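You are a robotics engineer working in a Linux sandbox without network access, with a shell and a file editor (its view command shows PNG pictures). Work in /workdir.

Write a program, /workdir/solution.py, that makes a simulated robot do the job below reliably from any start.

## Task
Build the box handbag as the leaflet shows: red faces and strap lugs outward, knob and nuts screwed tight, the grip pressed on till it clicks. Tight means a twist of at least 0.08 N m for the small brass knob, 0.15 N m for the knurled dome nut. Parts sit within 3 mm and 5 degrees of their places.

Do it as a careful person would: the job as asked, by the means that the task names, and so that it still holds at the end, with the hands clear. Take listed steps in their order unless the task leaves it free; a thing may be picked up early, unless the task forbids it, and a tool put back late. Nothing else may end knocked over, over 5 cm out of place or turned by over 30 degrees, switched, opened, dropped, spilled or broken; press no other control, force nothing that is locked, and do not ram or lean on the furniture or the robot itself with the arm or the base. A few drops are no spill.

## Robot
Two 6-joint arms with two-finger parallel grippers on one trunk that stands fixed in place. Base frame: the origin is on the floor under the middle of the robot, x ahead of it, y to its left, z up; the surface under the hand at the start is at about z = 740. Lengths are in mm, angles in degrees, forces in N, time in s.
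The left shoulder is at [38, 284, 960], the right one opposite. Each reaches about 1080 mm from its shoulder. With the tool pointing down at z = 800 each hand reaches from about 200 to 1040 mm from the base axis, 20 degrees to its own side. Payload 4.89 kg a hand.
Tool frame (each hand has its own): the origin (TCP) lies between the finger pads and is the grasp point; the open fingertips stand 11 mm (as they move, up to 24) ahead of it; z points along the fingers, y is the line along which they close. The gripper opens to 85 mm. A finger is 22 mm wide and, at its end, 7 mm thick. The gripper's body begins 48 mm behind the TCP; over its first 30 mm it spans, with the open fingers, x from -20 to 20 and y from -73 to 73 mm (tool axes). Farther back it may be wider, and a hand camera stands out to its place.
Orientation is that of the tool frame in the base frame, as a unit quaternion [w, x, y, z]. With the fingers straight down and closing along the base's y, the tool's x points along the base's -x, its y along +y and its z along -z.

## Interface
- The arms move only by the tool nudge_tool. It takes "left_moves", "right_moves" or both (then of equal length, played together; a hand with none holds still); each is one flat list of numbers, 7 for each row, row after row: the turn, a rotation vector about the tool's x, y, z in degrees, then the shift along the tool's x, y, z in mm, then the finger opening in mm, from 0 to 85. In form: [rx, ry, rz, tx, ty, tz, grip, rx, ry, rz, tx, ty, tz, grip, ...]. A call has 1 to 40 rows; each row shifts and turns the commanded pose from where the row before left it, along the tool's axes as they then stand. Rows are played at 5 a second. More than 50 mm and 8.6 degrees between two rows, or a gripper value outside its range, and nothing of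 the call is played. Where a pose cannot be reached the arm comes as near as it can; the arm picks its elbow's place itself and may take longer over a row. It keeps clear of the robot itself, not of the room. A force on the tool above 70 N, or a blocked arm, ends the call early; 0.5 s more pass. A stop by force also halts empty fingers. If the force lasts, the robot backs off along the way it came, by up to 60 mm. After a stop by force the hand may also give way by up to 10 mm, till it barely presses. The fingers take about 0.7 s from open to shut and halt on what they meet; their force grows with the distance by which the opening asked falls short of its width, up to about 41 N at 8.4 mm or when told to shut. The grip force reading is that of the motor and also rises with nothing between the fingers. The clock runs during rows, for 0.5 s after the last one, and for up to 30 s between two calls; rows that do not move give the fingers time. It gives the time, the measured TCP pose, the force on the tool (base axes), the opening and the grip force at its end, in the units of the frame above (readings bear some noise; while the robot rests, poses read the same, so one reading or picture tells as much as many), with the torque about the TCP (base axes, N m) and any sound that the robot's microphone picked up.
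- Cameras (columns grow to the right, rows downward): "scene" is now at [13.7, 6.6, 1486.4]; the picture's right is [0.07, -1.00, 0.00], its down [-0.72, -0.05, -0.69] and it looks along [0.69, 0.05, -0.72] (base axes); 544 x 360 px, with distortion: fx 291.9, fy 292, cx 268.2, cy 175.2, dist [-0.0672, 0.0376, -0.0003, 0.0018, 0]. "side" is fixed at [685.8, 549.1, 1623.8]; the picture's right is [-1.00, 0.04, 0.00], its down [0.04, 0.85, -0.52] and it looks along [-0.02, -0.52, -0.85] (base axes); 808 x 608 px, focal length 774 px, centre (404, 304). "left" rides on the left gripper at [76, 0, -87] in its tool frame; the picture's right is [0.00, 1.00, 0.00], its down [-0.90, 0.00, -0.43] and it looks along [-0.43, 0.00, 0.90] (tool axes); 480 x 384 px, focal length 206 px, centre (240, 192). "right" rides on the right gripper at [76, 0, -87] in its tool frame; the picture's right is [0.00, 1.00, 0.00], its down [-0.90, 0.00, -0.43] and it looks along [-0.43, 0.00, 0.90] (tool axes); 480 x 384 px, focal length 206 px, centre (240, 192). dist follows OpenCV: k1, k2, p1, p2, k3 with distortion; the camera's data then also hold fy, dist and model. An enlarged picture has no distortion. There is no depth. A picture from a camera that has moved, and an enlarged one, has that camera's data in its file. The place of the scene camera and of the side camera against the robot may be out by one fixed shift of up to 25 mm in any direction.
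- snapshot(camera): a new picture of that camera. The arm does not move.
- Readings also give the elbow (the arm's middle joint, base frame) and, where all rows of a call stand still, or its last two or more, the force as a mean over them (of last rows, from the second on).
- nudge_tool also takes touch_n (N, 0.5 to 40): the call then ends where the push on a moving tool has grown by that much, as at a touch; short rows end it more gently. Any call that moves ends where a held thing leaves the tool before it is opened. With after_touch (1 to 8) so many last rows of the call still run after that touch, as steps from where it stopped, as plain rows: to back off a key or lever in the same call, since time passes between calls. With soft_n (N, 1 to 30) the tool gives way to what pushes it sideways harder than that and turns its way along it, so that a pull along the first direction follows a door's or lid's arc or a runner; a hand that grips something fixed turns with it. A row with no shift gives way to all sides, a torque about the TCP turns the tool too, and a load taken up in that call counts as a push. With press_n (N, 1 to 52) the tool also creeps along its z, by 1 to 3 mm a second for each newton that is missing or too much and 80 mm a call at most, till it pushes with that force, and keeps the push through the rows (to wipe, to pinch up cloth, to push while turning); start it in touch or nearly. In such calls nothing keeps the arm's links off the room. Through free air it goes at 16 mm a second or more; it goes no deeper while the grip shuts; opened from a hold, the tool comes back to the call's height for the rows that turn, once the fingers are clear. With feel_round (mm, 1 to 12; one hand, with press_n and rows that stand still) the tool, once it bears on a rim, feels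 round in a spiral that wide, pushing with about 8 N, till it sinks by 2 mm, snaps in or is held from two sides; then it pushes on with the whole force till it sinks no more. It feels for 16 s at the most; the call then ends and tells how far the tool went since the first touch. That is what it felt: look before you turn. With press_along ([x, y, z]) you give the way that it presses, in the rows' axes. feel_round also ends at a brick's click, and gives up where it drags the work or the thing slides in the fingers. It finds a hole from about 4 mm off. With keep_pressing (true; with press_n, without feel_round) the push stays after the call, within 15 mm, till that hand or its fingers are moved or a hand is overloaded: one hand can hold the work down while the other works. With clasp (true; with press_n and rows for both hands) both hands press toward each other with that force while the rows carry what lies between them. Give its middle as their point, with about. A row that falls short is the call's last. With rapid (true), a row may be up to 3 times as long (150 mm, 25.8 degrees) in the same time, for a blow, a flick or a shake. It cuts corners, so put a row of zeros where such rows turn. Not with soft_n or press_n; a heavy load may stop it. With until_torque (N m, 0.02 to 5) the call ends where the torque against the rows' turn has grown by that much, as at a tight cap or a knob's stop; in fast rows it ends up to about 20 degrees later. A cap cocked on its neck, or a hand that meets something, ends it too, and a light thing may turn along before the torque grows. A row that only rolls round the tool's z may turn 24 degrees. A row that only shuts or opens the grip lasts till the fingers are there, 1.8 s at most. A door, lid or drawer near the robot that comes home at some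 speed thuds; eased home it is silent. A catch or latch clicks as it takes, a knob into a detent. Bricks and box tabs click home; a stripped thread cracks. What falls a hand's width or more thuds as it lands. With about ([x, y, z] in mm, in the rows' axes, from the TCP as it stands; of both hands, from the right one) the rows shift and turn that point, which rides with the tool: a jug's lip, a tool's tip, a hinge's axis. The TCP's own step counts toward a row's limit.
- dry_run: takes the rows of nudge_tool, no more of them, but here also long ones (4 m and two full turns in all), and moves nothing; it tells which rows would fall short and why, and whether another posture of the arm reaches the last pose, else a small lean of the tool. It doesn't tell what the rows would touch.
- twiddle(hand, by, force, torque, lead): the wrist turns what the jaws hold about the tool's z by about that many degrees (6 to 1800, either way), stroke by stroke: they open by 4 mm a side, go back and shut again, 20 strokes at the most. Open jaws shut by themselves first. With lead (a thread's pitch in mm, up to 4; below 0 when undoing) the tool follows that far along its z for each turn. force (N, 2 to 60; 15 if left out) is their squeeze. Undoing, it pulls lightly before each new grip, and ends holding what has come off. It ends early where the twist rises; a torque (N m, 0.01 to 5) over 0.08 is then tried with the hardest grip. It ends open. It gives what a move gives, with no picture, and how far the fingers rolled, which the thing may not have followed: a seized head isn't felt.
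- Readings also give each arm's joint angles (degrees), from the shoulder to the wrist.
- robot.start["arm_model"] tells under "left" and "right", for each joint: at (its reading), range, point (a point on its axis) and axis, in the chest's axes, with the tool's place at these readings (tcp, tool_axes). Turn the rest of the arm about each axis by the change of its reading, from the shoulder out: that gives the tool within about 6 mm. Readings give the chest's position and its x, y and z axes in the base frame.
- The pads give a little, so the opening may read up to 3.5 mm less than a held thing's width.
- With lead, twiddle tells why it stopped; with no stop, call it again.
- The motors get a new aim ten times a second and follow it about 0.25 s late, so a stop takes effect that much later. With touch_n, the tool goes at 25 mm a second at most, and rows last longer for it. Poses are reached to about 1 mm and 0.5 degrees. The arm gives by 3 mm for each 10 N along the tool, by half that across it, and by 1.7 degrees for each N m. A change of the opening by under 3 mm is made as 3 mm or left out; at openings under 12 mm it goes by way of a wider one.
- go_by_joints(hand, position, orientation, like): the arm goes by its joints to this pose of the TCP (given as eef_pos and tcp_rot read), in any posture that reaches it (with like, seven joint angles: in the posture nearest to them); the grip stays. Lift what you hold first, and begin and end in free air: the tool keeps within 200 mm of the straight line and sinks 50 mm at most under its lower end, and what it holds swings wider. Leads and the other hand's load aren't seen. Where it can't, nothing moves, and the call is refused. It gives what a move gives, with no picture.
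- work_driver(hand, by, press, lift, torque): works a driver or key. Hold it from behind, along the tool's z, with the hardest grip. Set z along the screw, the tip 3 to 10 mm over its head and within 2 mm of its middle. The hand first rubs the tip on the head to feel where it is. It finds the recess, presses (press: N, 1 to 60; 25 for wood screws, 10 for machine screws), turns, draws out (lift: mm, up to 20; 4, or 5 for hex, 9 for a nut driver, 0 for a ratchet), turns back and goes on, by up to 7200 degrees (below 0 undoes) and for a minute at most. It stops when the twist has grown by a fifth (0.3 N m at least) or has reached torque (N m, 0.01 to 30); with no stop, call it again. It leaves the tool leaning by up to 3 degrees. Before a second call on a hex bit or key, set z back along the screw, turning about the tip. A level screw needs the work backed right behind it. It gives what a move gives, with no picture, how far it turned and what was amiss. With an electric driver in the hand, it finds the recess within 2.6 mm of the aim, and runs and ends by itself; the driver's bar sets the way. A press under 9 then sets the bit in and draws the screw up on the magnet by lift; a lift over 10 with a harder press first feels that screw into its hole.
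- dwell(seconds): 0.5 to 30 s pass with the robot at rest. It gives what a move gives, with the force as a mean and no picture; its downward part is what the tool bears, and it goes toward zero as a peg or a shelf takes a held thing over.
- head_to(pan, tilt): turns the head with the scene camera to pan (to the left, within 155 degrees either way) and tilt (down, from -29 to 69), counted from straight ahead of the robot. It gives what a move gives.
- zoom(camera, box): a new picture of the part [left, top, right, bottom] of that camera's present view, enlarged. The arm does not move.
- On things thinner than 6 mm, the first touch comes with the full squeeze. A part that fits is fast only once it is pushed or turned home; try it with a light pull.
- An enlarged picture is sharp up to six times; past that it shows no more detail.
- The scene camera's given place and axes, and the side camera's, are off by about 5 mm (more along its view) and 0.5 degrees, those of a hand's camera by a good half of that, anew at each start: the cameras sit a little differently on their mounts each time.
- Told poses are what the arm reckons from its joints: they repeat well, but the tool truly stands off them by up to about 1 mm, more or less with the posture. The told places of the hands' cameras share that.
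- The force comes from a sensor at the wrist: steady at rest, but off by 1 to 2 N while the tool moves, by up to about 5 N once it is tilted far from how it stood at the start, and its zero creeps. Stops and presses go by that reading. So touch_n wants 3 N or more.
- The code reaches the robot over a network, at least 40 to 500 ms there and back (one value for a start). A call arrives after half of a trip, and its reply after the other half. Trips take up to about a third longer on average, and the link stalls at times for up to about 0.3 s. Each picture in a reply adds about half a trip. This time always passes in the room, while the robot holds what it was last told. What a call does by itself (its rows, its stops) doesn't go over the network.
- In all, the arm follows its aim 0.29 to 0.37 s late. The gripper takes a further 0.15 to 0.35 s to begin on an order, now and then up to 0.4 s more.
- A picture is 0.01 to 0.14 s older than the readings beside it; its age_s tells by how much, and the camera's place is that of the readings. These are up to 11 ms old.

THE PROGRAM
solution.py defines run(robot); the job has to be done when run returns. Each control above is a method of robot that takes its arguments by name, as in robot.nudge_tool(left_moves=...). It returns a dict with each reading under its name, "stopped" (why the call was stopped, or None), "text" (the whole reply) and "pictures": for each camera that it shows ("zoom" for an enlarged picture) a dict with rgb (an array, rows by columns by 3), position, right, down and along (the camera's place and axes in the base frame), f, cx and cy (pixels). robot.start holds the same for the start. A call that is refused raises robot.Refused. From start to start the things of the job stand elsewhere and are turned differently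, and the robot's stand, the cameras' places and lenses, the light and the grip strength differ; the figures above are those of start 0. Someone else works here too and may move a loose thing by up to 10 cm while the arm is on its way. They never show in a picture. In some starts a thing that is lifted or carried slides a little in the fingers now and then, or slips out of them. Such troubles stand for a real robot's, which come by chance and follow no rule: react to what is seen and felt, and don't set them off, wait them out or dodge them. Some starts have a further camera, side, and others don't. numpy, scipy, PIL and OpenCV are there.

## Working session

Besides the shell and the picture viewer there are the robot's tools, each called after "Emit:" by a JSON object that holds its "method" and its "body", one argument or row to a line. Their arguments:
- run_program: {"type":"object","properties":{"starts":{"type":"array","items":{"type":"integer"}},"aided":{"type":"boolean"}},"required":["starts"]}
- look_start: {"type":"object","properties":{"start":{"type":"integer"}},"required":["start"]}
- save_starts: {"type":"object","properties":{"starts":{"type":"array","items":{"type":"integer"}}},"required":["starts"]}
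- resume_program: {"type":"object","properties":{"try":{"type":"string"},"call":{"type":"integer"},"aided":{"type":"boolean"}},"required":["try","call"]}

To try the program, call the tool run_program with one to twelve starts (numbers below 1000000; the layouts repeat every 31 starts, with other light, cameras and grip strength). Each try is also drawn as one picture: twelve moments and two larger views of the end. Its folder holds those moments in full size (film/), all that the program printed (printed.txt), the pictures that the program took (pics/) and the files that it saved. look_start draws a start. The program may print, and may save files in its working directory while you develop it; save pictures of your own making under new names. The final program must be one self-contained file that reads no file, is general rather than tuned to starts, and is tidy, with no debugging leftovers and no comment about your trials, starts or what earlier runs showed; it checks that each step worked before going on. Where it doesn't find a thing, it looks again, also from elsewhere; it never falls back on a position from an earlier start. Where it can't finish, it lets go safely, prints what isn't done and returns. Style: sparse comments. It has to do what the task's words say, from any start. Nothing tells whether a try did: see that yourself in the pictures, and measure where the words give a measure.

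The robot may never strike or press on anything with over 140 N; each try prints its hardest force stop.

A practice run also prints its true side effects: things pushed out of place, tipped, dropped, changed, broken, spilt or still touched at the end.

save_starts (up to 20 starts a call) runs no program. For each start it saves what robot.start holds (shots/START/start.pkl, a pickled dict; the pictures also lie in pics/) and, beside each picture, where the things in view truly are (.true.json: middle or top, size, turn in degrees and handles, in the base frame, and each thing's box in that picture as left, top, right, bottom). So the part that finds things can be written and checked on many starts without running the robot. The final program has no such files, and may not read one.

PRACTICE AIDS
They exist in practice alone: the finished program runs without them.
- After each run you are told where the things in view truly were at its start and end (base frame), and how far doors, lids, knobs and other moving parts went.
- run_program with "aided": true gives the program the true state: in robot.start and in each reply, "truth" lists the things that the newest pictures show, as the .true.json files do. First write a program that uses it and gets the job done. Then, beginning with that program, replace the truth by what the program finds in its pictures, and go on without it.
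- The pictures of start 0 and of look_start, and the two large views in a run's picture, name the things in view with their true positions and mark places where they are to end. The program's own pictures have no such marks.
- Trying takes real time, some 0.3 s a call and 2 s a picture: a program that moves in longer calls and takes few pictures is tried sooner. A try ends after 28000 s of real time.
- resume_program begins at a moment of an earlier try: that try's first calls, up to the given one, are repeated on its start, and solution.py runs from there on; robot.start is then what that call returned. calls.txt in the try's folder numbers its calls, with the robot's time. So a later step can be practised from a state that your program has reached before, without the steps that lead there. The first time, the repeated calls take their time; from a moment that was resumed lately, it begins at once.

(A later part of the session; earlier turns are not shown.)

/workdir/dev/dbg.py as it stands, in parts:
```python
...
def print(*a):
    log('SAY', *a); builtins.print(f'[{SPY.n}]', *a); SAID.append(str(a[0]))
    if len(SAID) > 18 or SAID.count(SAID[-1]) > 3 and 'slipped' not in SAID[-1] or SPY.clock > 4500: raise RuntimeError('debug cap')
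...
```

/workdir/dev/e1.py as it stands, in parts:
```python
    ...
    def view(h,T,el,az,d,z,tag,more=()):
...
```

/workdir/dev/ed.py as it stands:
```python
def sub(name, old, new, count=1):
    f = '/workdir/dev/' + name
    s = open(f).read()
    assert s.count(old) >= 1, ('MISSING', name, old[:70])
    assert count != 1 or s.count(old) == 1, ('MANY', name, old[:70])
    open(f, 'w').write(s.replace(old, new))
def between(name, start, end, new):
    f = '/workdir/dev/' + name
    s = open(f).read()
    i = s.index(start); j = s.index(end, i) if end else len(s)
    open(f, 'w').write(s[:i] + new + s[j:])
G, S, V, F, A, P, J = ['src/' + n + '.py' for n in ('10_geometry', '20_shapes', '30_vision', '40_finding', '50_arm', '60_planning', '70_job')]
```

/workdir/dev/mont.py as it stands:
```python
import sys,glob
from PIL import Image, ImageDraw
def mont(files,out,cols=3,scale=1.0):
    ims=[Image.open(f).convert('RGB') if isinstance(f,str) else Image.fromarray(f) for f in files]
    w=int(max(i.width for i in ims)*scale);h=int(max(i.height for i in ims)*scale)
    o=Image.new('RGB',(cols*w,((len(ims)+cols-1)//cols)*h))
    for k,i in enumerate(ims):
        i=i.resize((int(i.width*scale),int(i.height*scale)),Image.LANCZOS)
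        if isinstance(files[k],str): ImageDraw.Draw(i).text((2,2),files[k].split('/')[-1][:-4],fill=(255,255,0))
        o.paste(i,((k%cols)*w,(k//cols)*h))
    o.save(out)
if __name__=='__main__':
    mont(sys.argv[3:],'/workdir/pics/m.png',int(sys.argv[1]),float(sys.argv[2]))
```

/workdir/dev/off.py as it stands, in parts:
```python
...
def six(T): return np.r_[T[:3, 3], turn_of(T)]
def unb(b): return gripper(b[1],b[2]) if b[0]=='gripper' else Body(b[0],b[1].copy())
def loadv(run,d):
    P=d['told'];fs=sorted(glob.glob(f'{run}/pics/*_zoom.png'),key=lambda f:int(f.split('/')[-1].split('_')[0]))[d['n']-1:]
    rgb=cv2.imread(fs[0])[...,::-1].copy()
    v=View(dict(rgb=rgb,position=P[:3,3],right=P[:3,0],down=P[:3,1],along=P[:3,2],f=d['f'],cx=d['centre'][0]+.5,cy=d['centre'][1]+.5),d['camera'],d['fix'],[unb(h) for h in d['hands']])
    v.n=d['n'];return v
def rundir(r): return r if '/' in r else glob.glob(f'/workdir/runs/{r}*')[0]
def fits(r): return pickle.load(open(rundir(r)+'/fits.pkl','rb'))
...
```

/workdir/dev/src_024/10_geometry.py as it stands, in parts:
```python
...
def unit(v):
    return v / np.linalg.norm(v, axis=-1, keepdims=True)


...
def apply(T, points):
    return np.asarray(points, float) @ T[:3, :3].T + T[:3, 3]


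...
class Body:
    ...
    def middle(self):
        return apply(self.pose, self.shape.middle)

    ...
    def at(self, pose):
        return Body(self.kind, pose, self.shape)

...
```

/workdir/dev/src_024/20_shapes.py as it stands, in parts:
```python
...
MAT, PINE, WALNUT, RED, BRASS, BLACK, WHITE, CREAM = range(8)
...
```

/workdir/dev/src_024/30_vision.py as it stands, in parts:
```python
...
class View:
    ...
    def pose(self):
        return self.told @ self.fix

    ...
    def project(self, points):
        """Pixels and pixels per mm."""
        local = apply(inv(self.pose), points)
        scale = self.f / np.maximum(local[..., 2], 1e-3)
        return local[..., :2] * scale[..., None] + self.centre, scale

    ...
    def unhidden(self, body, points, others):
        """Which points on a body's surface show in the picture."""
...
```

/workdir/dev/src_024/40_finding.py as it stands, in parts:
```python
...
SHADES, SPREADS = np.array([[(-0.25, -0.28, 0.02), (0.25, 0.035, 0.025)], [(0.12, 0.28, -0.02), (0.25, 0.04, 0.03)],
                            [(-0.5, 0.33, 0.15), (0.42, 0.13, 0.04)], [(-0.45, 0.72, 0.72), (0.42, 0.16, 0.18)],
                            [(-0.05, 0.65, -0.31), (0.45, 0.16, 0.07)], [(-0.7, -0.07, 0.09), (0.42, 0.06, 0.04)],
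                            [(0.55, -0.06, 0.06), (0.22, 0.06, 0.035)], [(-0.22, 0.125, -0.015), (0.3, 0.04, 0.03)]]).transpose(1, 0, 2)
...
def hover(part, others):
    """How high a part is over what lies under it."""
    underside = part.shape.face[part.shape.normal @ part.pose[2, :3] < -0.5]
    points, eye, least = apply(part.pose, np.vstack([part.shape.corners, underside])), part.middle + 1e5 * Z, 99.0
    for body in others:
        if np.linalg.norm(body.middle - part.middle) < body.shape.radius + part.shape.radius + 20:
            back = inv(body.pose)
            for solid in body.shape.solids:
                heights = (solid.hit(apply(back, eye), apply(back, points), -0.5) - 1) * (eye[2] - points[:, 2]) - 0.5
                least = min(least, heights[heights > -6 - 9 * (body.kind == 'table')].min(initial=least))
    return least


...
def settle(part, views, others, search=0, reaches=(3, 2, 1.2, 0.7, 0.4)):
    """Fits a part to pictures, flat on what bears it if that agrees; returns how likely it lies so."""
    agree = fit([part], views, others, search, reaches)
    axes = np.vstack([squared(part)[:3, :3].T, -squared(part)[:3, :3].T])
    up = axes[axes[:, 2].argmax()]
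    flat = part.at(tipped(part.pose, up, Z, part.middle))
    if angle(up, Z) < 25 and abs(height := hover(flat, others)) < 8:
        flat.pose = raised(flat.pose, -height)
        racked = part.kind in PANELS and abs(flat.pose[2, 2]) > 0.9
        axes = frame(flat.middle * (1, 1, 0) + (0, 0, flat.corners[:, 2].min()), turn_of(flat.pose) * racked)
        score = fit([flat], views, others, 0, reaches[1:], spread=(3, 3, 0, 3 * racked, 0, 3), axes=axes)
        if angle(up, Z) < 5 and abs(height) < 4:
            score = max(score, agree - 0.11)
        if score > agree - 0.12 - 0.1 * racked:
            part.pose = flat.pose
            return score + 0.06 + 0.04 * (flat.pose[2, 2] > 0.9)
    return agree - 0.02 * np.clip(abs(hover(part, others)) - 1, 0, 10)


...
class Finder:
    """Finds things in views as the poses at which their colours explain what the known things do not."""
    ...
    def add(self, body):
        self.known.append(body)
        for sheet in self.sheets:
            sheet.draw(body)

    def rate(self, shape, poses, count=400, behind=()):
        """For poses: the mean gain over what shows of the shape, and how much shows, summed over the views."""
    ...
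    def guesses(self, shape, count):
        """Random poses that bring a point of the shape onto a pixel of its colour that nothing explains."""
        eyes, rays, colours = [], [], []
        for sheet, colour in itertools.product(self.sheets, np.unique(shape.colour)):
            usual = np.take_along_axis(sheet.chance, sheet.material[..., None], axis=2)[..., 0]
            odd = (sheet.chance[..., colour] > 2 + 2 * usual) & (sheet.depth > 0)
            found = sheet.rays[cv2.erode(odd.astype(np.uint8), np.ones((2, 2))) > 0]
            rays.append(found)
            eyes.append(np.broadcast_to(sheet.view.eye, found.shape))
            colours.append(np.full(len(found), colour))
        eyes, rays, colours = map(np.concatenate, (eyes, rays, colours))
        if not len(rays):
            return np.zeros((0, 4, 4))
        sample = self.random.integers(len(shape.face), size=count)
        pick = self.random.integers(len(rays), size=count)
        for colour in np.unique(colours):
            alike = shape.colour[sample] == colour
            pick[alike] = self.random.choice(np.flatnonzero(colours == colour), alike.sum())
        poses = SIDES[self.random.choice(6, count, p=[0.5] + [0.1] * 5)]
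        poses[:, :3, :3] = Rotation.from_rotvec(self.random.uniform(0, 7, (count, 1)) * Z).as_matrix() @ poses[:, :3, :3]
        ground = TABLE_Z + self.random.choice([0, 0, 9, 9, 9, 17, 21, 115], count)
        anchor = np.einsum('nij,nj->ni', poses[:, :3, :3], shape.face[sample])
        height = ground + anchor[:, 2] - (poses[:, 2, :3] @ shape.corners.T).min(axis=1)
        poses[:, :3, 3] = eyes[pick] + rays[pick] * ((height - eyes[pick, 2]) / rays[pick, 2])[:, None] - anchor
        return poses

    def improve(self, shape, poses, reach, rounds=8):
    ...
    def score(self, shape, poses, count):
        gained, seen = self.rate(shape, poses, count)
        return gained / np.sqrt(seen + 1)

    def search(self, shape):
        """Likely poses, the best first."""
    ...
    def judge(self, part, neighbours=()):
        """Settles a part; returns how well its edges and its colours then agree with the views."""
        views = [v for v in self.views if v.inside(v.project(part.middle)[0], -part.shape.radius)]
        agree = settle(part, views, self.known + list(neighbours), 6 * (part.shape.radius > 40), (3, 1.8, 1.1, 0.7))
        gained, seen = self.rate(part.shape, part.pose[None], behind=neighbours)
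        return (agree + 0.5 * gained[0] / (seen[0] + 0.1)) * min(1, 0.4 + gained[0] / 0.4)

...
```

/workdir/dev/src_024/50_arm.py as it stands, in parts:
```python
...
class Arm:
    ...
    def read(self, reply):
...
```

View /workdir/pics/m.png

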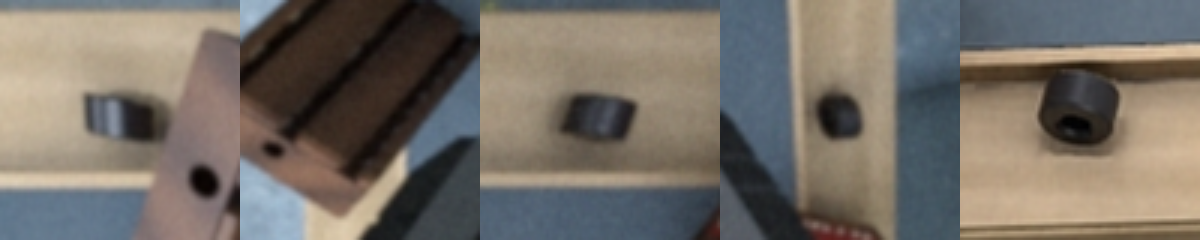

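View /workdir/runs/024_start3/film.png

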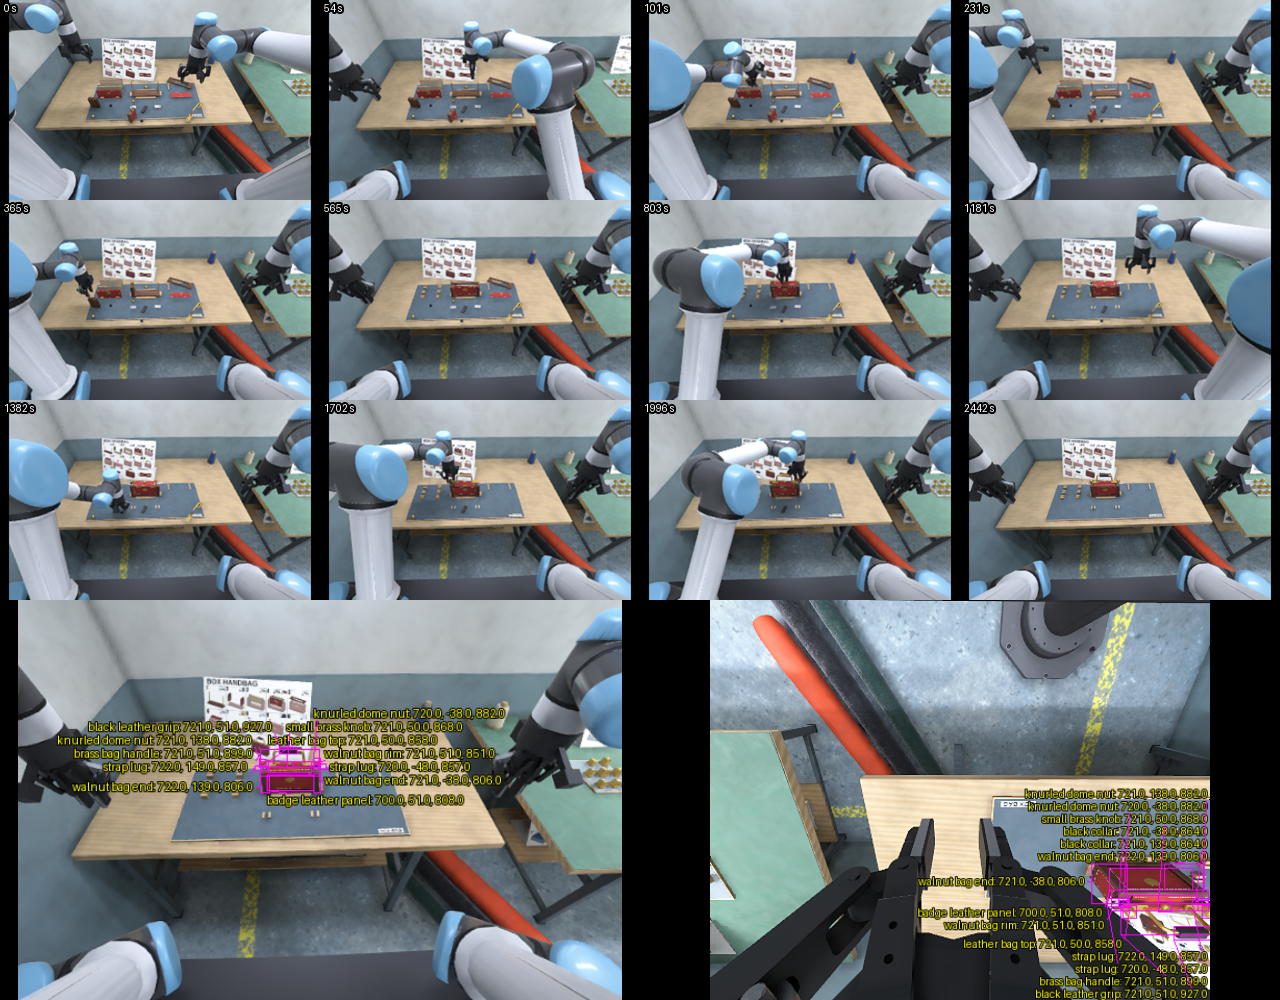

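```bash
cd /workdir; export OMP_NUM_THREADS=1 OPENBLAS_NUM_THREADS=1; cat > /tmp/c2.py <<'E'
exec(open('/workdir/dev/off.py').read())
for run in sys.argv[1:]:
    FF=fits(run); F=[f for f in FF if f['who']=='stock'][0]
    views=[loadv(rundir(run),v) for v in F['views']]; known=[unb(b) for b in F['others']]
    fd=Finder(views,known); parts=[unb(b) for b in F['after']]
    tg=[b for b in parts if b.kind in('collar','grip')]
    if run=='024_start3': tg.append(unb([b for b in FF[211]['after'] if b[0]=='collar'][0]))
    for b in tg:
        out=[]
        for cam in ('left','right','scene'):
            sheets=[s for s in fd.sheets if s.view.camera==cam]
            cast = np.median(np.vstack([s.shades[s.material == m][::7] - SHADES[m] for s in sheets for m in (MAT, PINE)]), axis=0)
            vals=[]
            for s in sheets:
                P=apply(b.pose,b.shape.face[:300]); ok=s.view.unhidden(b,P,parts+known); N=b.shape.normal[:300]@b.pose[:3,:3].T
                ok&=(N@unit(s.view.eye-b.middle))>0.5
                px=(s.view.project(P[ok])[0]/2).astype(int); vals.append(s.shades[px[:,1],px[:,0]]-cast)
            vals=np.vstack(vals)
            out.append(f'{cam} {np.median(vals,axis=0)}' if len(vals) else '')
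        g,s=fd.rate(b.shape,b.pose[None]); print(run,b.kind,b.middle.round(),f'{g[0]/s[0]:.2f}',*out)
E
python3 /tmp/c2.py 024_start3 024_start0 024_start7 024_start9 024_start11 024_start14 024_start16 024_start17 024_start19
```

```text
024_start3 grip [582.  57. 757.] 0.76 left [-0.33 -0.08  0.09] right [-0.55 -0.06  0.08] scene [-0.58 -0.06  0.1 ]
024_start3 collar [622. 284. 754.] 0.38 left [-0.33 -0.15  0.1 ] right [-1.01 -0.16  0.09] scene [-1.07 -0.19  0.08]
024_start3 collar [498.  71. 749.] 0.19 left [-0.41  0.03  0.11] right [-0.95  0.03  0.08] scene [-1.03  0.17  0.03]
024_start0 grip [653.   5. 757.] 0.68 left [-0.35 -0.09  0.08] right [-0.52 -0.06  0.09] scene [-0.5  -0.07  0.08]
024_start0 collar [904.  83. 745.] 0.29 left [-0.81 -0.    0.08] right [-0.94  0.12  0.07] scene [-0.86 -0.04  0.12]
024_start0 collar [ 548. -168.  745.] 0.47 left [-0.17 -0.11  0.12] right [-0.86 -0.05  0.09] scene [-0.85 -0.04  0.08]
024_start7 grip [ 547. -118.  757.] 0.68 left [-0.46 -0.09  0.09] right [-0.49 -0.07  0.08] scene [-0.73 -0.11  0.08]
024_start7 collar [491. -88. 754.] 0.48 left [-0.42 -0.14  0.1 ] right [-0.61 -0.13  0.1 ] scene [-0.68 -0.15  0.1 ]
024_start7 collar [ 769. -188.  754.] 0.37 left [-0.81 -0.18  0.08] right [-0.87 -0.14  0.09] scene [-0.97 -0.14  0.09]
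024_start9 grip [506.  18. 757.] 0.77 left [-0.41 -0.09  0.09] right [-0.52 -0.06  0.09] scene [-0.6  -0.09  0.09]
024_start9 collar [766.  76. 754.] 0.35 left [-0.73 -0.14  0.1 ] right [-1.11 -0.17  0.09] scene [-0.92 -0.17  0.08]
024_start9 collar [743. -67. 754.] 0.36 left [-0.82 -0.21  0.08] right [-0.96 -0.16  0.09] scene [-1.01 -0.17  0.1 ]
024_start11 grip [520.  -0. 757.] 0.72 left [-0.31 -0.07  0.09] right [-0.48 -0.07  0.09] scene [-0.74 -0.11  0.09]
024_start11 collar [639. 143. 754.] 0.38 left [-0.46 -0.14  0.1 ] right [-0.99 -0.17  0.11] scene [-0.89 -0.16  0.1 ]
024_start11 collar [814. 281. 748.] 0.19 left [-0.8   0.06  0.09] right [-0.45  0.66  0.79] 
024_start14 grip [ 455. -121.  757.] 0.75 left [-0.4  -0.08  0.1 ] right [-0.55 -0.05  0.08] scene [-0.82 -0.08  0.08]
024_start14 collar [733. -23. 754.] 0.42 left [-0.82 -0.12  0.09] right [-0.86  0.03  0.08] scene [-0.81 -0.1   0.09]
024_start14 collar [ 385. -258.  745.] 0.37 left [-0.44 -0.07  0.09] right [-0.8   0.07  0.07] scene [-0.66 -0.05  0.09]
024_start16 grip [645.  12. 757.] 0.72 left [-0.41 -0.09  0.09] right [-0.59 -0.06  0.08] scene [-0.61 -0.09  0.1 ]
024_start16 collar [564. -48. 754.] 0.54 left [-0.45 -0.11  0.09] right [-0.78 -0.11  0.09] scene [-0.77 -0.11  0.09]
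024_start16 collar [550. -86. 745.] 0.51 left [-0.47 -0.06  0.09] right [-0.69 -0.04  0.09] scene [-0.83 -0.04  0.09]
024_start17 grip [460.  24. 758.] 0.77 left [-0.36 -0.08  0.09] right [-0.48 -0.05  0.09] scene [-0.52 -0.08  0.09]
024_start17 collar [ 697. -154.  754.] 0.42 left [-0.73 -0.17  0.09] right [-0.79 -0.14  0.09] scene [-1.3  -0.19  0.1 ]
024_start17 collar [397. 244. 745.] 0.52 left [-0.65 -0.04  0.09] right [-0.93  0.02  0.07] scene [-0.72 -0.09  0.09]
024_start19 grip [454. -84. 757.] 0.81 left [-0.25 -0.09  0.11] right [-0.53 -0.06  0.08] scene [-0.48 -0.07  0.1 ]
024_start19 collar [450. 288. 754.] 0.45 left [-0.69 -0.14  0.1 ]  
024_start19 collar [498. 198. 754.] 0.41 left [-0.38 -0.14  0.1 ] right [-0.95 -0.15  0.07] scene [-0.84 -0.14  0.11]
```

```bash
cd /workdir; export OMP_NUM_THREADS=1 OPENBLAS_NUM_THREADS=1; cat > /tmp/e5.py <<'E'
exec(open('/workdir/dev/ed.py').read())
sub(F, "[(-0.7, -0.07, 0.09), (0.42, 0.06, 0.04)]", "[(-0.7, -0.06, 0.09), (0.42, 0.105, 0.035)]")
sub(F, "                least = min(least, heights[heights > -6 - 9 * (body.kind == 'table')].min(initial=least))", '''                ground = body.kind in ('table', 'board') and np.isfinite(heights).mean() > 0.7
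                least = min(least, heights[heights > -6 - 12 * ground].min(initial=least))''')
sub(F, "abs(height := hover(flat, others)) < 8:", "-11 < (height := hover(flat, others)) < 8:")
sub(F, "/ rays[pick, 2])[:, None] - anchor\n        return poses\n", "/ rays[pick, 2])[:, None] - anchor\n        return poses[np.hypot(*poses[:, :2, 3].T) < 1080]\n")
sub(F, "Random poses that bring", "Random poses within reach that bring")
E
python3 /tmp/e5.py; python3 /tmp/c2.py 024_start3 024_start0 024_start11 024_start17 | cut -c1-60; python3 dev/det.py 024_start3:0 024_start3:3 024_start3:4 024_start0:0 024_start11:0 024_start17:0 024_start14:2
```

```text
024_start3 grip [582.  57. 757.] 0.77 left [-0.33 -0.08  0.0
024_start3 collar [622. 284. 754.] 0.47 left [-0.33 -0.15  0
024_start3 collar [498.  71. 749.] 0.26 left [-0.41  0.03  0
024_start0 grip [653.   5. 757.] 0.70 left [-0.35 -0.09  0.0
024_start0 collar [904.  83. 745.] 0.33 left [-0.81 -0.    0
024_start0 collar [ 548. -168.  745.] 0.53 left [-0.17 -0.11
024_start11 grip [520.  -0. 757.] 0.73 left [-0.31 -0.07  0.
024_start11 collar [639. 143. 754.] 0.47 left [-0.46 -0.14  
024_start11 collar [814. 281. 748.] 0.28 left [-0.8   0.06  
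024_start17 grip [460.  24. 758.] 0.77 left [-0.36 -0.08  0.
024_start17 collar [ 697. -154.  754.] 0.51 left [-0.73 -0.1
024_start17 collar [397. 244. 745.] 0.62 left [-0.65 -0.04  
024_start3 75s 317 MB missing [] top[702, -201, 758]t0 collar[497, 71, 749]t90
024_start3 5s 317 MB missing [] collar[497, 71, 749]t90
024_start3 16s 429 MB missing ['collar'] 
024_start0 81s 429 MB missing [] 
024_start11 76s 429 MB missing [] collar[814, 281, 748]t35
024_start17 78s 429 MB missing [] 
024_start14 6s 429 MB missing [] 
```

```bash
cd /workdir; export OMP_NUM_THREADS=1 OPENBLAS_NUM_THREADS=1; cat > /tmp/c1.py <<'E'
exec(open('/workdir/dev/off.py').read())
run='024_start3'; FF=fits(run)
true=unb([b for b in FF[211]['after'] if b[0]=='collar'][0]); print(six(true.pose))
for idx in (208,209,210):
    F=FF[idx]; views=[loadv(rundir(run),v) for v in F['views']]; known=[unb(b) for b in F['others']]
    fd=Finder(views,known)
    for b in F['after']:
        if b[0]!='collar': fd.add(unb(b))
    print(idx,len(views),'rate',fd.rate(true.shape,true.pose[None]),'score',fd.score(true.shape,true.pose[None],400),'judge',fd.judge(true.at(true.pose)))
    for _ in range(2):
        G=fd.guesses(true.shape,5000); print('near',(np.linalg.norm(G[:,:3,3]-true.middle,axis=1)<12).sum(),len(G))
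        P=fd.search(true.shape); print(' '.join(f'{p[:3,3].round().astype(int).tolist()}{s:.2f}' for p,s in zip(P,fd.score(true.shape,P,400))))
E
python3 /tmp/c1.py
```

```text
[492.67  71.89 749.03 -24.01  89.39 -40.47]
208 50 rate (array([0.52]), array([1.61])) score [0.32] judge 0.9069163828007727
near 247 4865
[691, 352, 741]0.39 [692, 353, 741]0.37 [744, 352, 743]0.32 [751, 353, 740]0.31 [696, 353, 740]0.31 [693, 247, 741]0.30 [695, 353, 741]0.30 [492, 72, 747]0.29 [690, 356, 740]0.29 [693, 250, 742]0.25 [742, 354, 748]0.25 [742, 350, 739]0.24 [503, 72, 746]0.22 [744, 243, 742]0.20 [746, 354, 749]0.17 [445, -268, 741]0.17 [741, 347, 749]0.16 [497, 74, 742]0.13 [694, 347, 738]0.09 [790, 250, 746]0.08
near 242 4868
[691, 353, 741]0.37 [740, 353, 741]0.34 [695, 352, 739]0.33 [690, 352, 739]0.31 [742, 353, 741]0.30 [742, 352, 741]0.29 [703, 252, 749]0.28 [695, 249, 739]0.27 [690, 355, 743]0.27 [701, 250, 740]0.27 [751, 351, 749]0.26 [700, 249, 740]0.25 [691, 246, 741]0.25 [742, 250, 740]0.24 [695, 249, 742]0.23 [748, 247, 741]0.23 [749, 249, 742]0.23 [747, 252, 749]0.21 [702, 350, 747]0.18 [494, 72, 742]0.17
209 30 rate (array([0.4]), array([1.11])) score [0.28] judge 0.8822929239425761
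near 420 4889
[504, 68, 748]0.26 [505, 68, 751]0.26 [503, 71, 744]0.22 [440, -267, 749]0.18 [444, -270, 743]0.18 [440, -265, 749]0.17 [434, -265, 757]0.17 [501, 70, 744]0.17 [441, -268, 749]0.17 [443, -265, 748]0.17 [436, -268, 757]0.16 [446, 524, 741]0.16 [446, 527, 739]0.16 [439, -271, 750]0.15 [430, 503, 764]0.15 [432, 505, 757]0.15 [447, 523, 743]0.15 [439, 519, 750]0.14 [500, 66, 749]0.13 [501, 71, 742]0.12
near 445 4893
[503, 71, 746]0.30 [492, 72, 748]0.28 [503, 70, 744]0.23 [445, -271, 747]0.19 [435, -266, 764]0.18 [445, -269, 740]0.18 [448, -267, 740]0.17 [436, -264, 757]0.17 [432, -264, 761]0.17 [443, 524, 742]0.17 [432, -263, 761]0.17 [440, 514, 752]0.16 [443, 521, 738]0.16 [440, -270, 749]0.15 [498, 75, 745]0.15 [443, 515, 747]0.15 [442, 517, 750]0.15 [435, -267, 757]0.15 [691, 250, 741]0.14 [739, 252, 749]0.11
210 50 rate (array([0.53]), array([1.59])) score [0.33] judge 0.9071266983275491
near 267 4778
[750, 353, 739]0.34 [739, 350, 745]0.33 [741, 348, 745]0.31 [739, 351, 741]0.31 [741, 247, 745]0.30 [740, 249, 740]0.30 [693, 353, 740]0.29 [501, 75, 747]0.29 [740, 351, 740]0.28 [693, 250, 741]0.28 [742, 240, 741]0.28 [743, 248, 740]0.28 [700, 353, 740]0.27 [754, 351, 742]0.25 [702, 350, 743]0.22 [703, 352, 740]0.22 [801, 352, 740]0.20 [497, 73, 742]0.18 [500, 73, 751]0.18 [699, 243, 740]0.14
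near 285 4754
[741, 349, 743]0.37 [745, 352, 741]0.36 [750, 352, 741]0.34 [743, 352, 741]0.34 [791, 352, 740]0.34 [740, 249, 744]0.33 [749, 351, 740]0.33 [790, 351, 741]0.32 [694, 352, 750]0.31 [742, 353, 740]0.31 [747, 251, 748]0.30 [692, 248, 742]0.30 [741, 352, 740]0.28 [693, 250, 747]0.27 [750, 251, 750]0.25 [702, 250, 749]0.25 [743, 250, 741]0.24 [495, 71, 751]0.22 [494, 76, 747]0.21 [495, 72, 741]0.14
```

```bash
cd /workdir; ls; wc -l dev/src/*.py; cat dev/src/40_finding.py
```

```text
__pycache__
dev
pics
runs
shots
solution.py
start0
tools_ls.py
   239 dev/src/10_geometry.py
   198 dev/src/20_shapes.py
   156 dev/src/30_vision.py
   261 dev/src/40_finding.py
   201 dev/src/50_arm.py
   345 dev/src/60_planning.py
   665 dev/src/70_job.py
  2065 total


# ---------------------------------------------------------------- finding things

def find_board(view):
    """A rough pose of the board: the bluish rectangle with warmer wood all round it."""
    blueness = np.clip(np.log(view.tone[..., 2] / view.tone[..., 0]), -0.3, 0.3)
    blueness -= np.median(blueness)
    border = np.full((74, 160), -1, np.float32)
    border[4:-4, 4:-4], border[10:-10, 10:-10] = 0.75, 0
    border -= border.mean() * (border != 0) / (border != 0).mean()
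    grid = 5.0 * np.stack([*np.meshgrid(np.arange(-180, 180), np.arange(-110, 110)), np.zeros((220, 360))], axis=-1)
    found = []
    for yaw in range(50, 131, 2):
        plane = frame((650, 0, TABLE_Z + BOARD_THICKNESS), (0, 0, yaw))
        flat = cv2.remap(blueness, view.project(apply(plane, grid))[0].astype(np.float32), None, cv2.INTER_LINEAR)
        _, score, _, (i, j) = cv2.minMaxLoc(cv2.matchTemplate(flat, border, cv2.TM_CCORR))
        found.append((score / (border > 0).sum(), plane @ frame(grid[j + 37, i + 80] - (2.5, 2.5, 0))))
    score, pose = max(found, key=lambda option: option[0])
    return [pose @ frame(turn=(0, 0, flip)) @ frame((0, -45, 0)) for flip in (0, 180)] if score > 0.05 else []


# Brightness, warmth and pinkness of the materials (log scale): their means, then their spreads.
SHADES, SPREADS = np.array([[(-0.25, -0.28, 0.02), (0.25, 0.035, 0.025)], [(0.12, 0.28, -0.02), (0.25, 0.04, 0.03)],
                            [(-0.5, 0.33, 0.15), (0.42, 0.13, 0.04)], [(-0.45, 0.72, 0.72), (0.42, 0.16, 0.18)],
                            [(-0.05, 0.65, -0.31), (0.45, 0.16, 0.07)], [(-0.7, -0.06, 0.09), (0.42, 0.105, 0.035)],
                            [(0.55, -0.06, 0.06), (0.22, 0.06, 0.035)], [(-0.22, 0.125, -0.015), (0.3, 0.04, 0.03)]]).transpose(1, 0, 2)
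SIDES = np.array([frame(turn=t) for t in ((0, 0, 0), (180, 0, 0), (90, 0, 0), (-90, 0, 0), (0, 90, 0), (0, -90, 0))])
FOUND = 0.7


class Sheet:
    """A view at half size, with the depth and the material that each pixel should show; no depth where that is unknown."""

    def __init__(self, view, known):
        self.view, self.size = view, view.size // 2
        small = cv2.resize(view.rgb, tuple(self.size.tolist()), interpolation=cv2.INTER_AREA)
        self.shades = np.float32(np.log(small + 12.0) @ np.array([(1 / 3, 1, 1), (1 / 3, 0, -2), (1 / 3, -1, 1)]))
        pixels = 2 * np.dstack(np.meshgrid(*map(np.arange, self.size))) + 0.5
        self.rays = np.float32(np.dstack([(pixels - view.centre) / view.f, np.ones(small.shape[:2])]) @ view.pose[:3, :3].T)
        self.depth, self.material = np.full(small.shape[:2], np.inf, np.float32), np.full(small.shape[:2], -1, np.int8)
        for body in known + view.hands:
            self.draw(body)
        self.depth[self.material < 0] = 0

    def draw(self, body):
        back, blind = inv(body.pose), body in self.view.hands or body.kind == 'leaflet'
        for solid in body.shape.solids:
            pixels, scale = self.view.project(apply(body.pose, solid.points))
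            behind = scale > self.view.f
            if behind.all():
                continue
            bounds = (pixels.min(axis=0) / 2 - 6, pixels.max(axis=0) / 2 + 6)
            low, high = ((0, 0), self.size) if behind.any() else np.clip(bounds, 0, self.size).astype(int)
            window = np.s_[low[1]:high[1], low[0]:high[0]]
            depth = solid.hit(apply(back, self.view.eye), apply(back, self.view.eye + self.rays[window]), 3.0 if blind else 0.3)
            nearer = depth < self.depth[window]
            self.depth[window][nearer] = 0 if blind else depth[nearer]
            self.material[window][nearer] = -1 if blind else solid.colour

    def gains(self, points, colours):
        """Which points show, and how much (-1 to 1) their pixels speak for these materials and against the expected ones."""
        pixels, scale = self.view.project(points)
        i, j = np.moveaxis(np.clip(pixels / 2, 0, self.size - 1).astype(int), -1, 0)
        shown = self.view.inside(pixels) & (self.view.f / scale < self.depth[j, i] + 3)
        chance = self.chance[j, i, colours]
        usual = self.chance[j, i, self.material[j, i]] + 0.3 * (self.chance[j, i, MAT] + self.chance[j, i, PINE])
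        return shown, (chance - usual) / (chance + usual + 1)


def hover(part, others):
    """How high a part is over what lies under it."""
    underside = part.shape.face[part.shape.normal @ part.pose[2, :3] < -0.5]
    points, eye, least = apply(part.pose, np.vstack([part.shape.corners, underside])), part.middle + 1e5 * Z, 99.0
    for body in others:
        if np.linalg.norm(body.middle - part.middle) < body.shape.radius + part.shape.radius + 20:
            back = inv(body.pose)
            for solid in body.shape.solids:
                heights = (solid.hit(apply(back, eye), apply(back, points), -0.5) - 1) * (eye[2] - points[:, 2]) - 0.5
                ground = body.kind in ('table', 'board') and np.isfinite(heights).mean() > 0.7
                least = min(least, heights[heights > -6 - 12 * ground].min(initial=least))
    return least


def squared(part):
    """The plainest of a part's poses that look the same: top up, and a round part's x level or along the base's y."""
    pose, middle = part.pose.copy(), frame(part.shape.middle)
    if pose[2, 2] < -0.3 and part.kind in INVERTIBLE or pose[2, 2] < -0.8 and part.kind == 'end':
        pose = pose @ middle @ frame(turn=(180, 0, 0)) @ inv(middle)
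    if part.kind in ROUND:
        axis = pose[:3, 2].copy()
        x = unit(np.cross(axis, Z) if abs(axis[2]) < 0.87 else Y - axis * axis[1])
        pose[:3, :3] = np.array([x, np.cross(axis, x), axis]).T
    return pose


def settle(part, views, others, search=0, reaches=(3, 2, 1.2, 0.7, 0.4)):
    """Fits a part to pictures, flat on what bears it if that agrees; returns how likely it lies so."""
    agree = fit([part], views, others, search, reaches)
    axes = np.vstack([squared(part)[:3, :3].T, -squared(part)[:3, :3].T])
    up = axes[axes[:, 2].argmax()]
    flat = part.at(tipped(part.pose, up, Z, part.middle))
    if angle(up, Z) < 25 and -11 < (height := hover(flat, others)) < 8:
        flat.pose = raised(flat.pose, -height)
        racked = part.kind in PANELS and abs(flat.pose[2, 2]) > 0.9
        axes = frame(flat.middle * (1, 1, 0) + (0, 0, flat.corners[:, 2].min()), turn_of(flat.pose) * racked)
        score = fit([flat], views, others, 0, reaches[1:], spread=(3, 3, 0, 3 * racked, 0, 3), axes=axes)
        if angle(up, Z) < 5 and abs(height) < 4:
            score = max(score, agree - 0.11)
        if score > agree - 0.12 - 0.1 * racked:
            part.pose = flat.pose
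            return score + 0.06 + 0.04 * (flat.pose[2, 2] > 0.9)
    return agree - 0.02 * np.clip(abs(hover(part, others)) - 1, 0, 10)


def look_alikes(part, kinds):
    """Bodies of these kinds in the place of a part, each way up and round."""
    middle = part.pose @ frame(part.shape.middle)
    turns = [(0, 0, 0), (180, 0, 0)] + [(0, 180, 0), (0, 0, 180)] * (part.kind not in ROUND + REVERSIBLE)
    turns += [(90, 0, 0), (-90, 0, 0)] * (part.kind in ROUND + ('grip',)) + [(0, 90, 0), (0, -90, 0)] * (part.kind in ROUND)
    return [Body(kind, middle @ frame(turn=turn) @ frame(-shape_of(kind).middle)) for kind in kinds for turn in turns]


class Finder:
    """Finds things in views as the poses at which their colours explain what the known things do not."""

    def __init__(self, views, known):
        self.views, self.known = views, list(known)
        self.sheets, self.random = [Sheet(view, self.known) for view in views], np.random.default_rng()
        for camera in {view.camera for view in views}:
            sheets = [sheet for sheet in self.sheets if sheet.view.camera == camera]
            cast = np.median(np.vstack([s.shades[s.material == m][::7] - SHADES[m] for s in sheets for m in (MAT, PINE)]), axis=0)
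            for sheet in sheets:
                off = (((sheet.shades - cast)[..., None, :] - SHADES) / SPREADS) ** 2
                sheet.chance = np.float32(np.exp(-0.5 * off.sum(axis=-1)) * 0.05 / SPREADS.prod(axis=1))

    def add(self, body):
        self.known.append(body)
        for sheet in self.sheets:
            sheet.draw(body)

    def rate(self, shape, poses, count=400, behind=()):
        """For poses: the mean gain over what shows of the shape, and how much shows, summed over the views."""
        turn = poses[:, :3, :3].transpose(0, 2, 1)
        points, normals = shape.face[:count] @ turn + poses[:, None, :3, 3], shape.normal[:count] @ turn
        gained, seen = np.zeros((2, len(poses)))
        for sheet in self.sheets:
            pixels, scale = sheet.view.project(points.mean(axis=1))
            near = sheet.view.inside(pixels, -shape.radius * np.minimum(scale, 5)[:, None])
            if near.any():
                facing = np.maximum(np.einsum('nkd,nd->nk', normals[near], unit(sheet.view.eye - points[near].mean(axis=1))), 0)
                shown, gain = sheet.gains(points[near], shape.colour[:count])
                for body in behind:
                    shown &= ~body.hides(sheet.view.eye, points[near].reshape(-1, 3), 1).reshape(shown.shape)
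                gained[near] += (facing * shown * gain).mean(axis=1)
                seen[near] += (facing * shown).mean(axis=1)
        return gained, seen

    def guesses(self, shape, count):
        """Random poses within reach that bring a point of the shape onto a pixel of its colour that nothing explains."""
        eyes, rays, colours = [], [], []
        for sheet, colour in itertools.product(self.sheets, np.unique(shape.colour)):
            usual = np.take_along_axis(sheet.chance, sheet.material[..., None], axis=2)[..., 0]
            odd = (sheet.chance[..., colour] > 2 + 2 * usual) & (sheet.depth > 0)
            found = sheet.rays[cv2.erode(odd.astype(np.uint8), np.ones((2, 2))) > 0]
            rays.append(found)
            eyes.append(np.broadcast_to(sheet.view.eye, found.shape))
            colours.append(np.full(len(found), colour))
        eyes, rays, colours = map(np.concatenate, (eyes, rays, colours))
        if not len(rays):
            return np.zeros((0, 4, 4))
        sample = self.random.integers(len(shape.face), size=count)
        pick = self.random.integers(len(rays), size=count)
        for colour in np.unique(colours):
            alike = shape.colour[sample] == colour
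            pick[alike] = self.random.choice(np.flatnonzero(colours == colour), alike.sum())
        poses = SIDES[self.random.choice(6, count, p=[0.5] + [0.1] * 5)]
        poses[:, :3, :3] = Rotation.from_rotvec(self.random.uniform(0, 7, (count, 1)) * Z).as_matrix() @ poses[:, :3, :3]
        ground = TABLE_Z + self.random.choice([0, 0, 9, 9, 9, 17, 21, 115], count)
        anchor = np.einsum('nij,nj->ni', poses[:, :3, :3], shape.face[sample])
        height = ground + anchor[:, 2] - (poses[:, 2, :3] @ shape.corners.T).min(axis=1)
        poses[:, :3, 3] = eyes[pick] + rays[pick] * ((height - eyes[pick, 2]) / rays[pick, 2])[:, None] - anchor
        return poses[np.hypot(*poses[:, :2, 3].T) < 1080]

    def improve(self, shape, poses, reach, rounds=8):
        """Jiggles poses in ever smaller steps toward a higher gain; returns them, the best first."""
        for k in np.linspace(1, 0.12, rounds) ** 1.5:
            steps = self.random.normal(size=(len(poses), 40, 6)) * (1, 1, 0.4, 0.6, 0.6, 1) * k * reach
            steps *= self.random.random(steps.shape) < 0.5
            steps[:, 0] = 0
            trials = np.repeat(poses[:, None], 40, axis=1).reshape(-1, 4, 4)
            middle, steps = trials[:, :3, :3] @ shape.middle + trials[:, :3, 3], steps.reshape(-1, 6)
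            trials[:, :3, :3] = Rotation.from_rotvec(steps[:, 3:] * 1.5 / shape.radius).as_matrix() @ trials[:, :3, :3]
            trials[:, :3, 3] = middle + steps[:, :3] - trials[:, :3, :3] @ shape.middle
            score = self.score(shape, trials, int(60 / np.sqrt(k))).reshape(-1, 40)
            poses = trials.reshape(-1, 40, 4, 4)[np.arange(len(poses)), score.argmax(axis=1)]
        return poses[np.argsort(-self.score(shape, poses, 400))]

    def score(self, shape, poses, count):
        gained, seen = self.rate(shape, poses, count)
        return gained / np.sqrt(seen + 1)

    def search(self, shape):
        """Likely poses, the best first."""
        poses = self.guesses(shape, 5000)
        if not len(poses):
            return poses
        poses, kept = poses[np.argsort(-self.score(shape, poses, 50))], []
        middles = poses[:, :3, :3] @ shape.middle + poses[:, :3, 3]
        for i in range(len(poses)):
            if len(kept) < 20 and (np.linalg.norm(middles[kept] - middles[i], axis=1) < shape.radius).sum() < 5:
                kept.append(i)
        return self.improve(shape, poses[kept], 3 + shape.radius / 8)

    def leaflet(self, board):
        """The leaflet, which stands on the table behind the board."""
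        places = itertools.product(range(-400, 401, 20), range(-400, -110, 15), range(-130, -49, 5))
        poses = np.array([board @ frame((x, y, -BOARD_THICKNESS), (0, 0, yaw)) for x, y, yaw in places])
        leaflet = Body('leaflet', poses[self.score(shape_of('leaflet'), poses, 150).argmax()])
        fit([leaflet], self.views, self.known, search=20, reaches=(10, 6, 4, 2), spread=(20, 20, 0, 0, 0, 5))
        return leaflet

    def judge(self, part, neighbours=()):
        """Settles a part; returns how well its edges and its colours then agree with the views."""
        views = [v for v in self.views if v.inside(v.project(part.middle)[0], -part.shape.radius)]
        agree = settle(part, views, self.known + list(neighbours), 6 * (part.shape.radius > 40), (3, 1.8, 1.1, 0.7))
        gained, seen = self.rate(part.shape, part.pose[None], behind=neighbours)
        return (agree + 0.5 * gained[0] / (seen[0] + 0.1)) * min(1, 0.4 + gained[0] / 0.4)

    def hidden(self, part):
        return self.rate(part.shape, part.pose[None])[1][0] < 0.25

    def find(self, kinds, hints=()):
        """A part of the first kind, or of the others, which look like it; None if none shows."""
        shape, places = shape_of(kinds[0]), []
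        for pose in self.search(shape):
            if all(gap(pose @ frame(shape.middle), T @ frame(shape.middle))[0] > shape.radius / 2 for T in places):
                places.append(pose)
        parts = [Body(kinds[0], pose) for pose in (*places[:4], *hints)]
        if not parts:
            return None
        part = max(parts, key=self.judge)
        parts = look_alikes(part, kinds)
        parts += [b.at(self.improve(b.shape, b.pose[None], 3 + shape.radius / 12)[0]) for b in parts]
        score, part = max(((self.judge(b), b) for b in parts), key=lambda option: option[0])
        return part if score > FOUND else None

    def racked(self, kinds, board):
        """The panels of these kinds that stand in the rack."""
        slots = [board @ frame((RACK_X, y, 0)) for y in RACK_YS]
        best = [(0, Body('pocket', slot)) for slot in slots]
        for _ in range(2):
            options = []
            for k, slot in enumerate(slots):
                neighbours = [b for i, (_, b) in enumerate(best) if b and i != k]
                panels = [[Body(kind, slot @ frame(turn=(0, 0, yaw))) for yaw in (0, 180)] for kind in kinds]
                options.append([max(((self.judge(b, neighbours), b) for b in pair), key=lambda o: o[0]) for pair in panels])
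                options[-1] += [(FOUND, None)] * 3
            best = max(([row[i] for row, i in zip(options, order)] for order in itertools.permutations(range(len(kinds) + 3), 3)),
                       key=lambda choice: sum(score for score, _ in choice))
        return [b for _, b in best if b]
```

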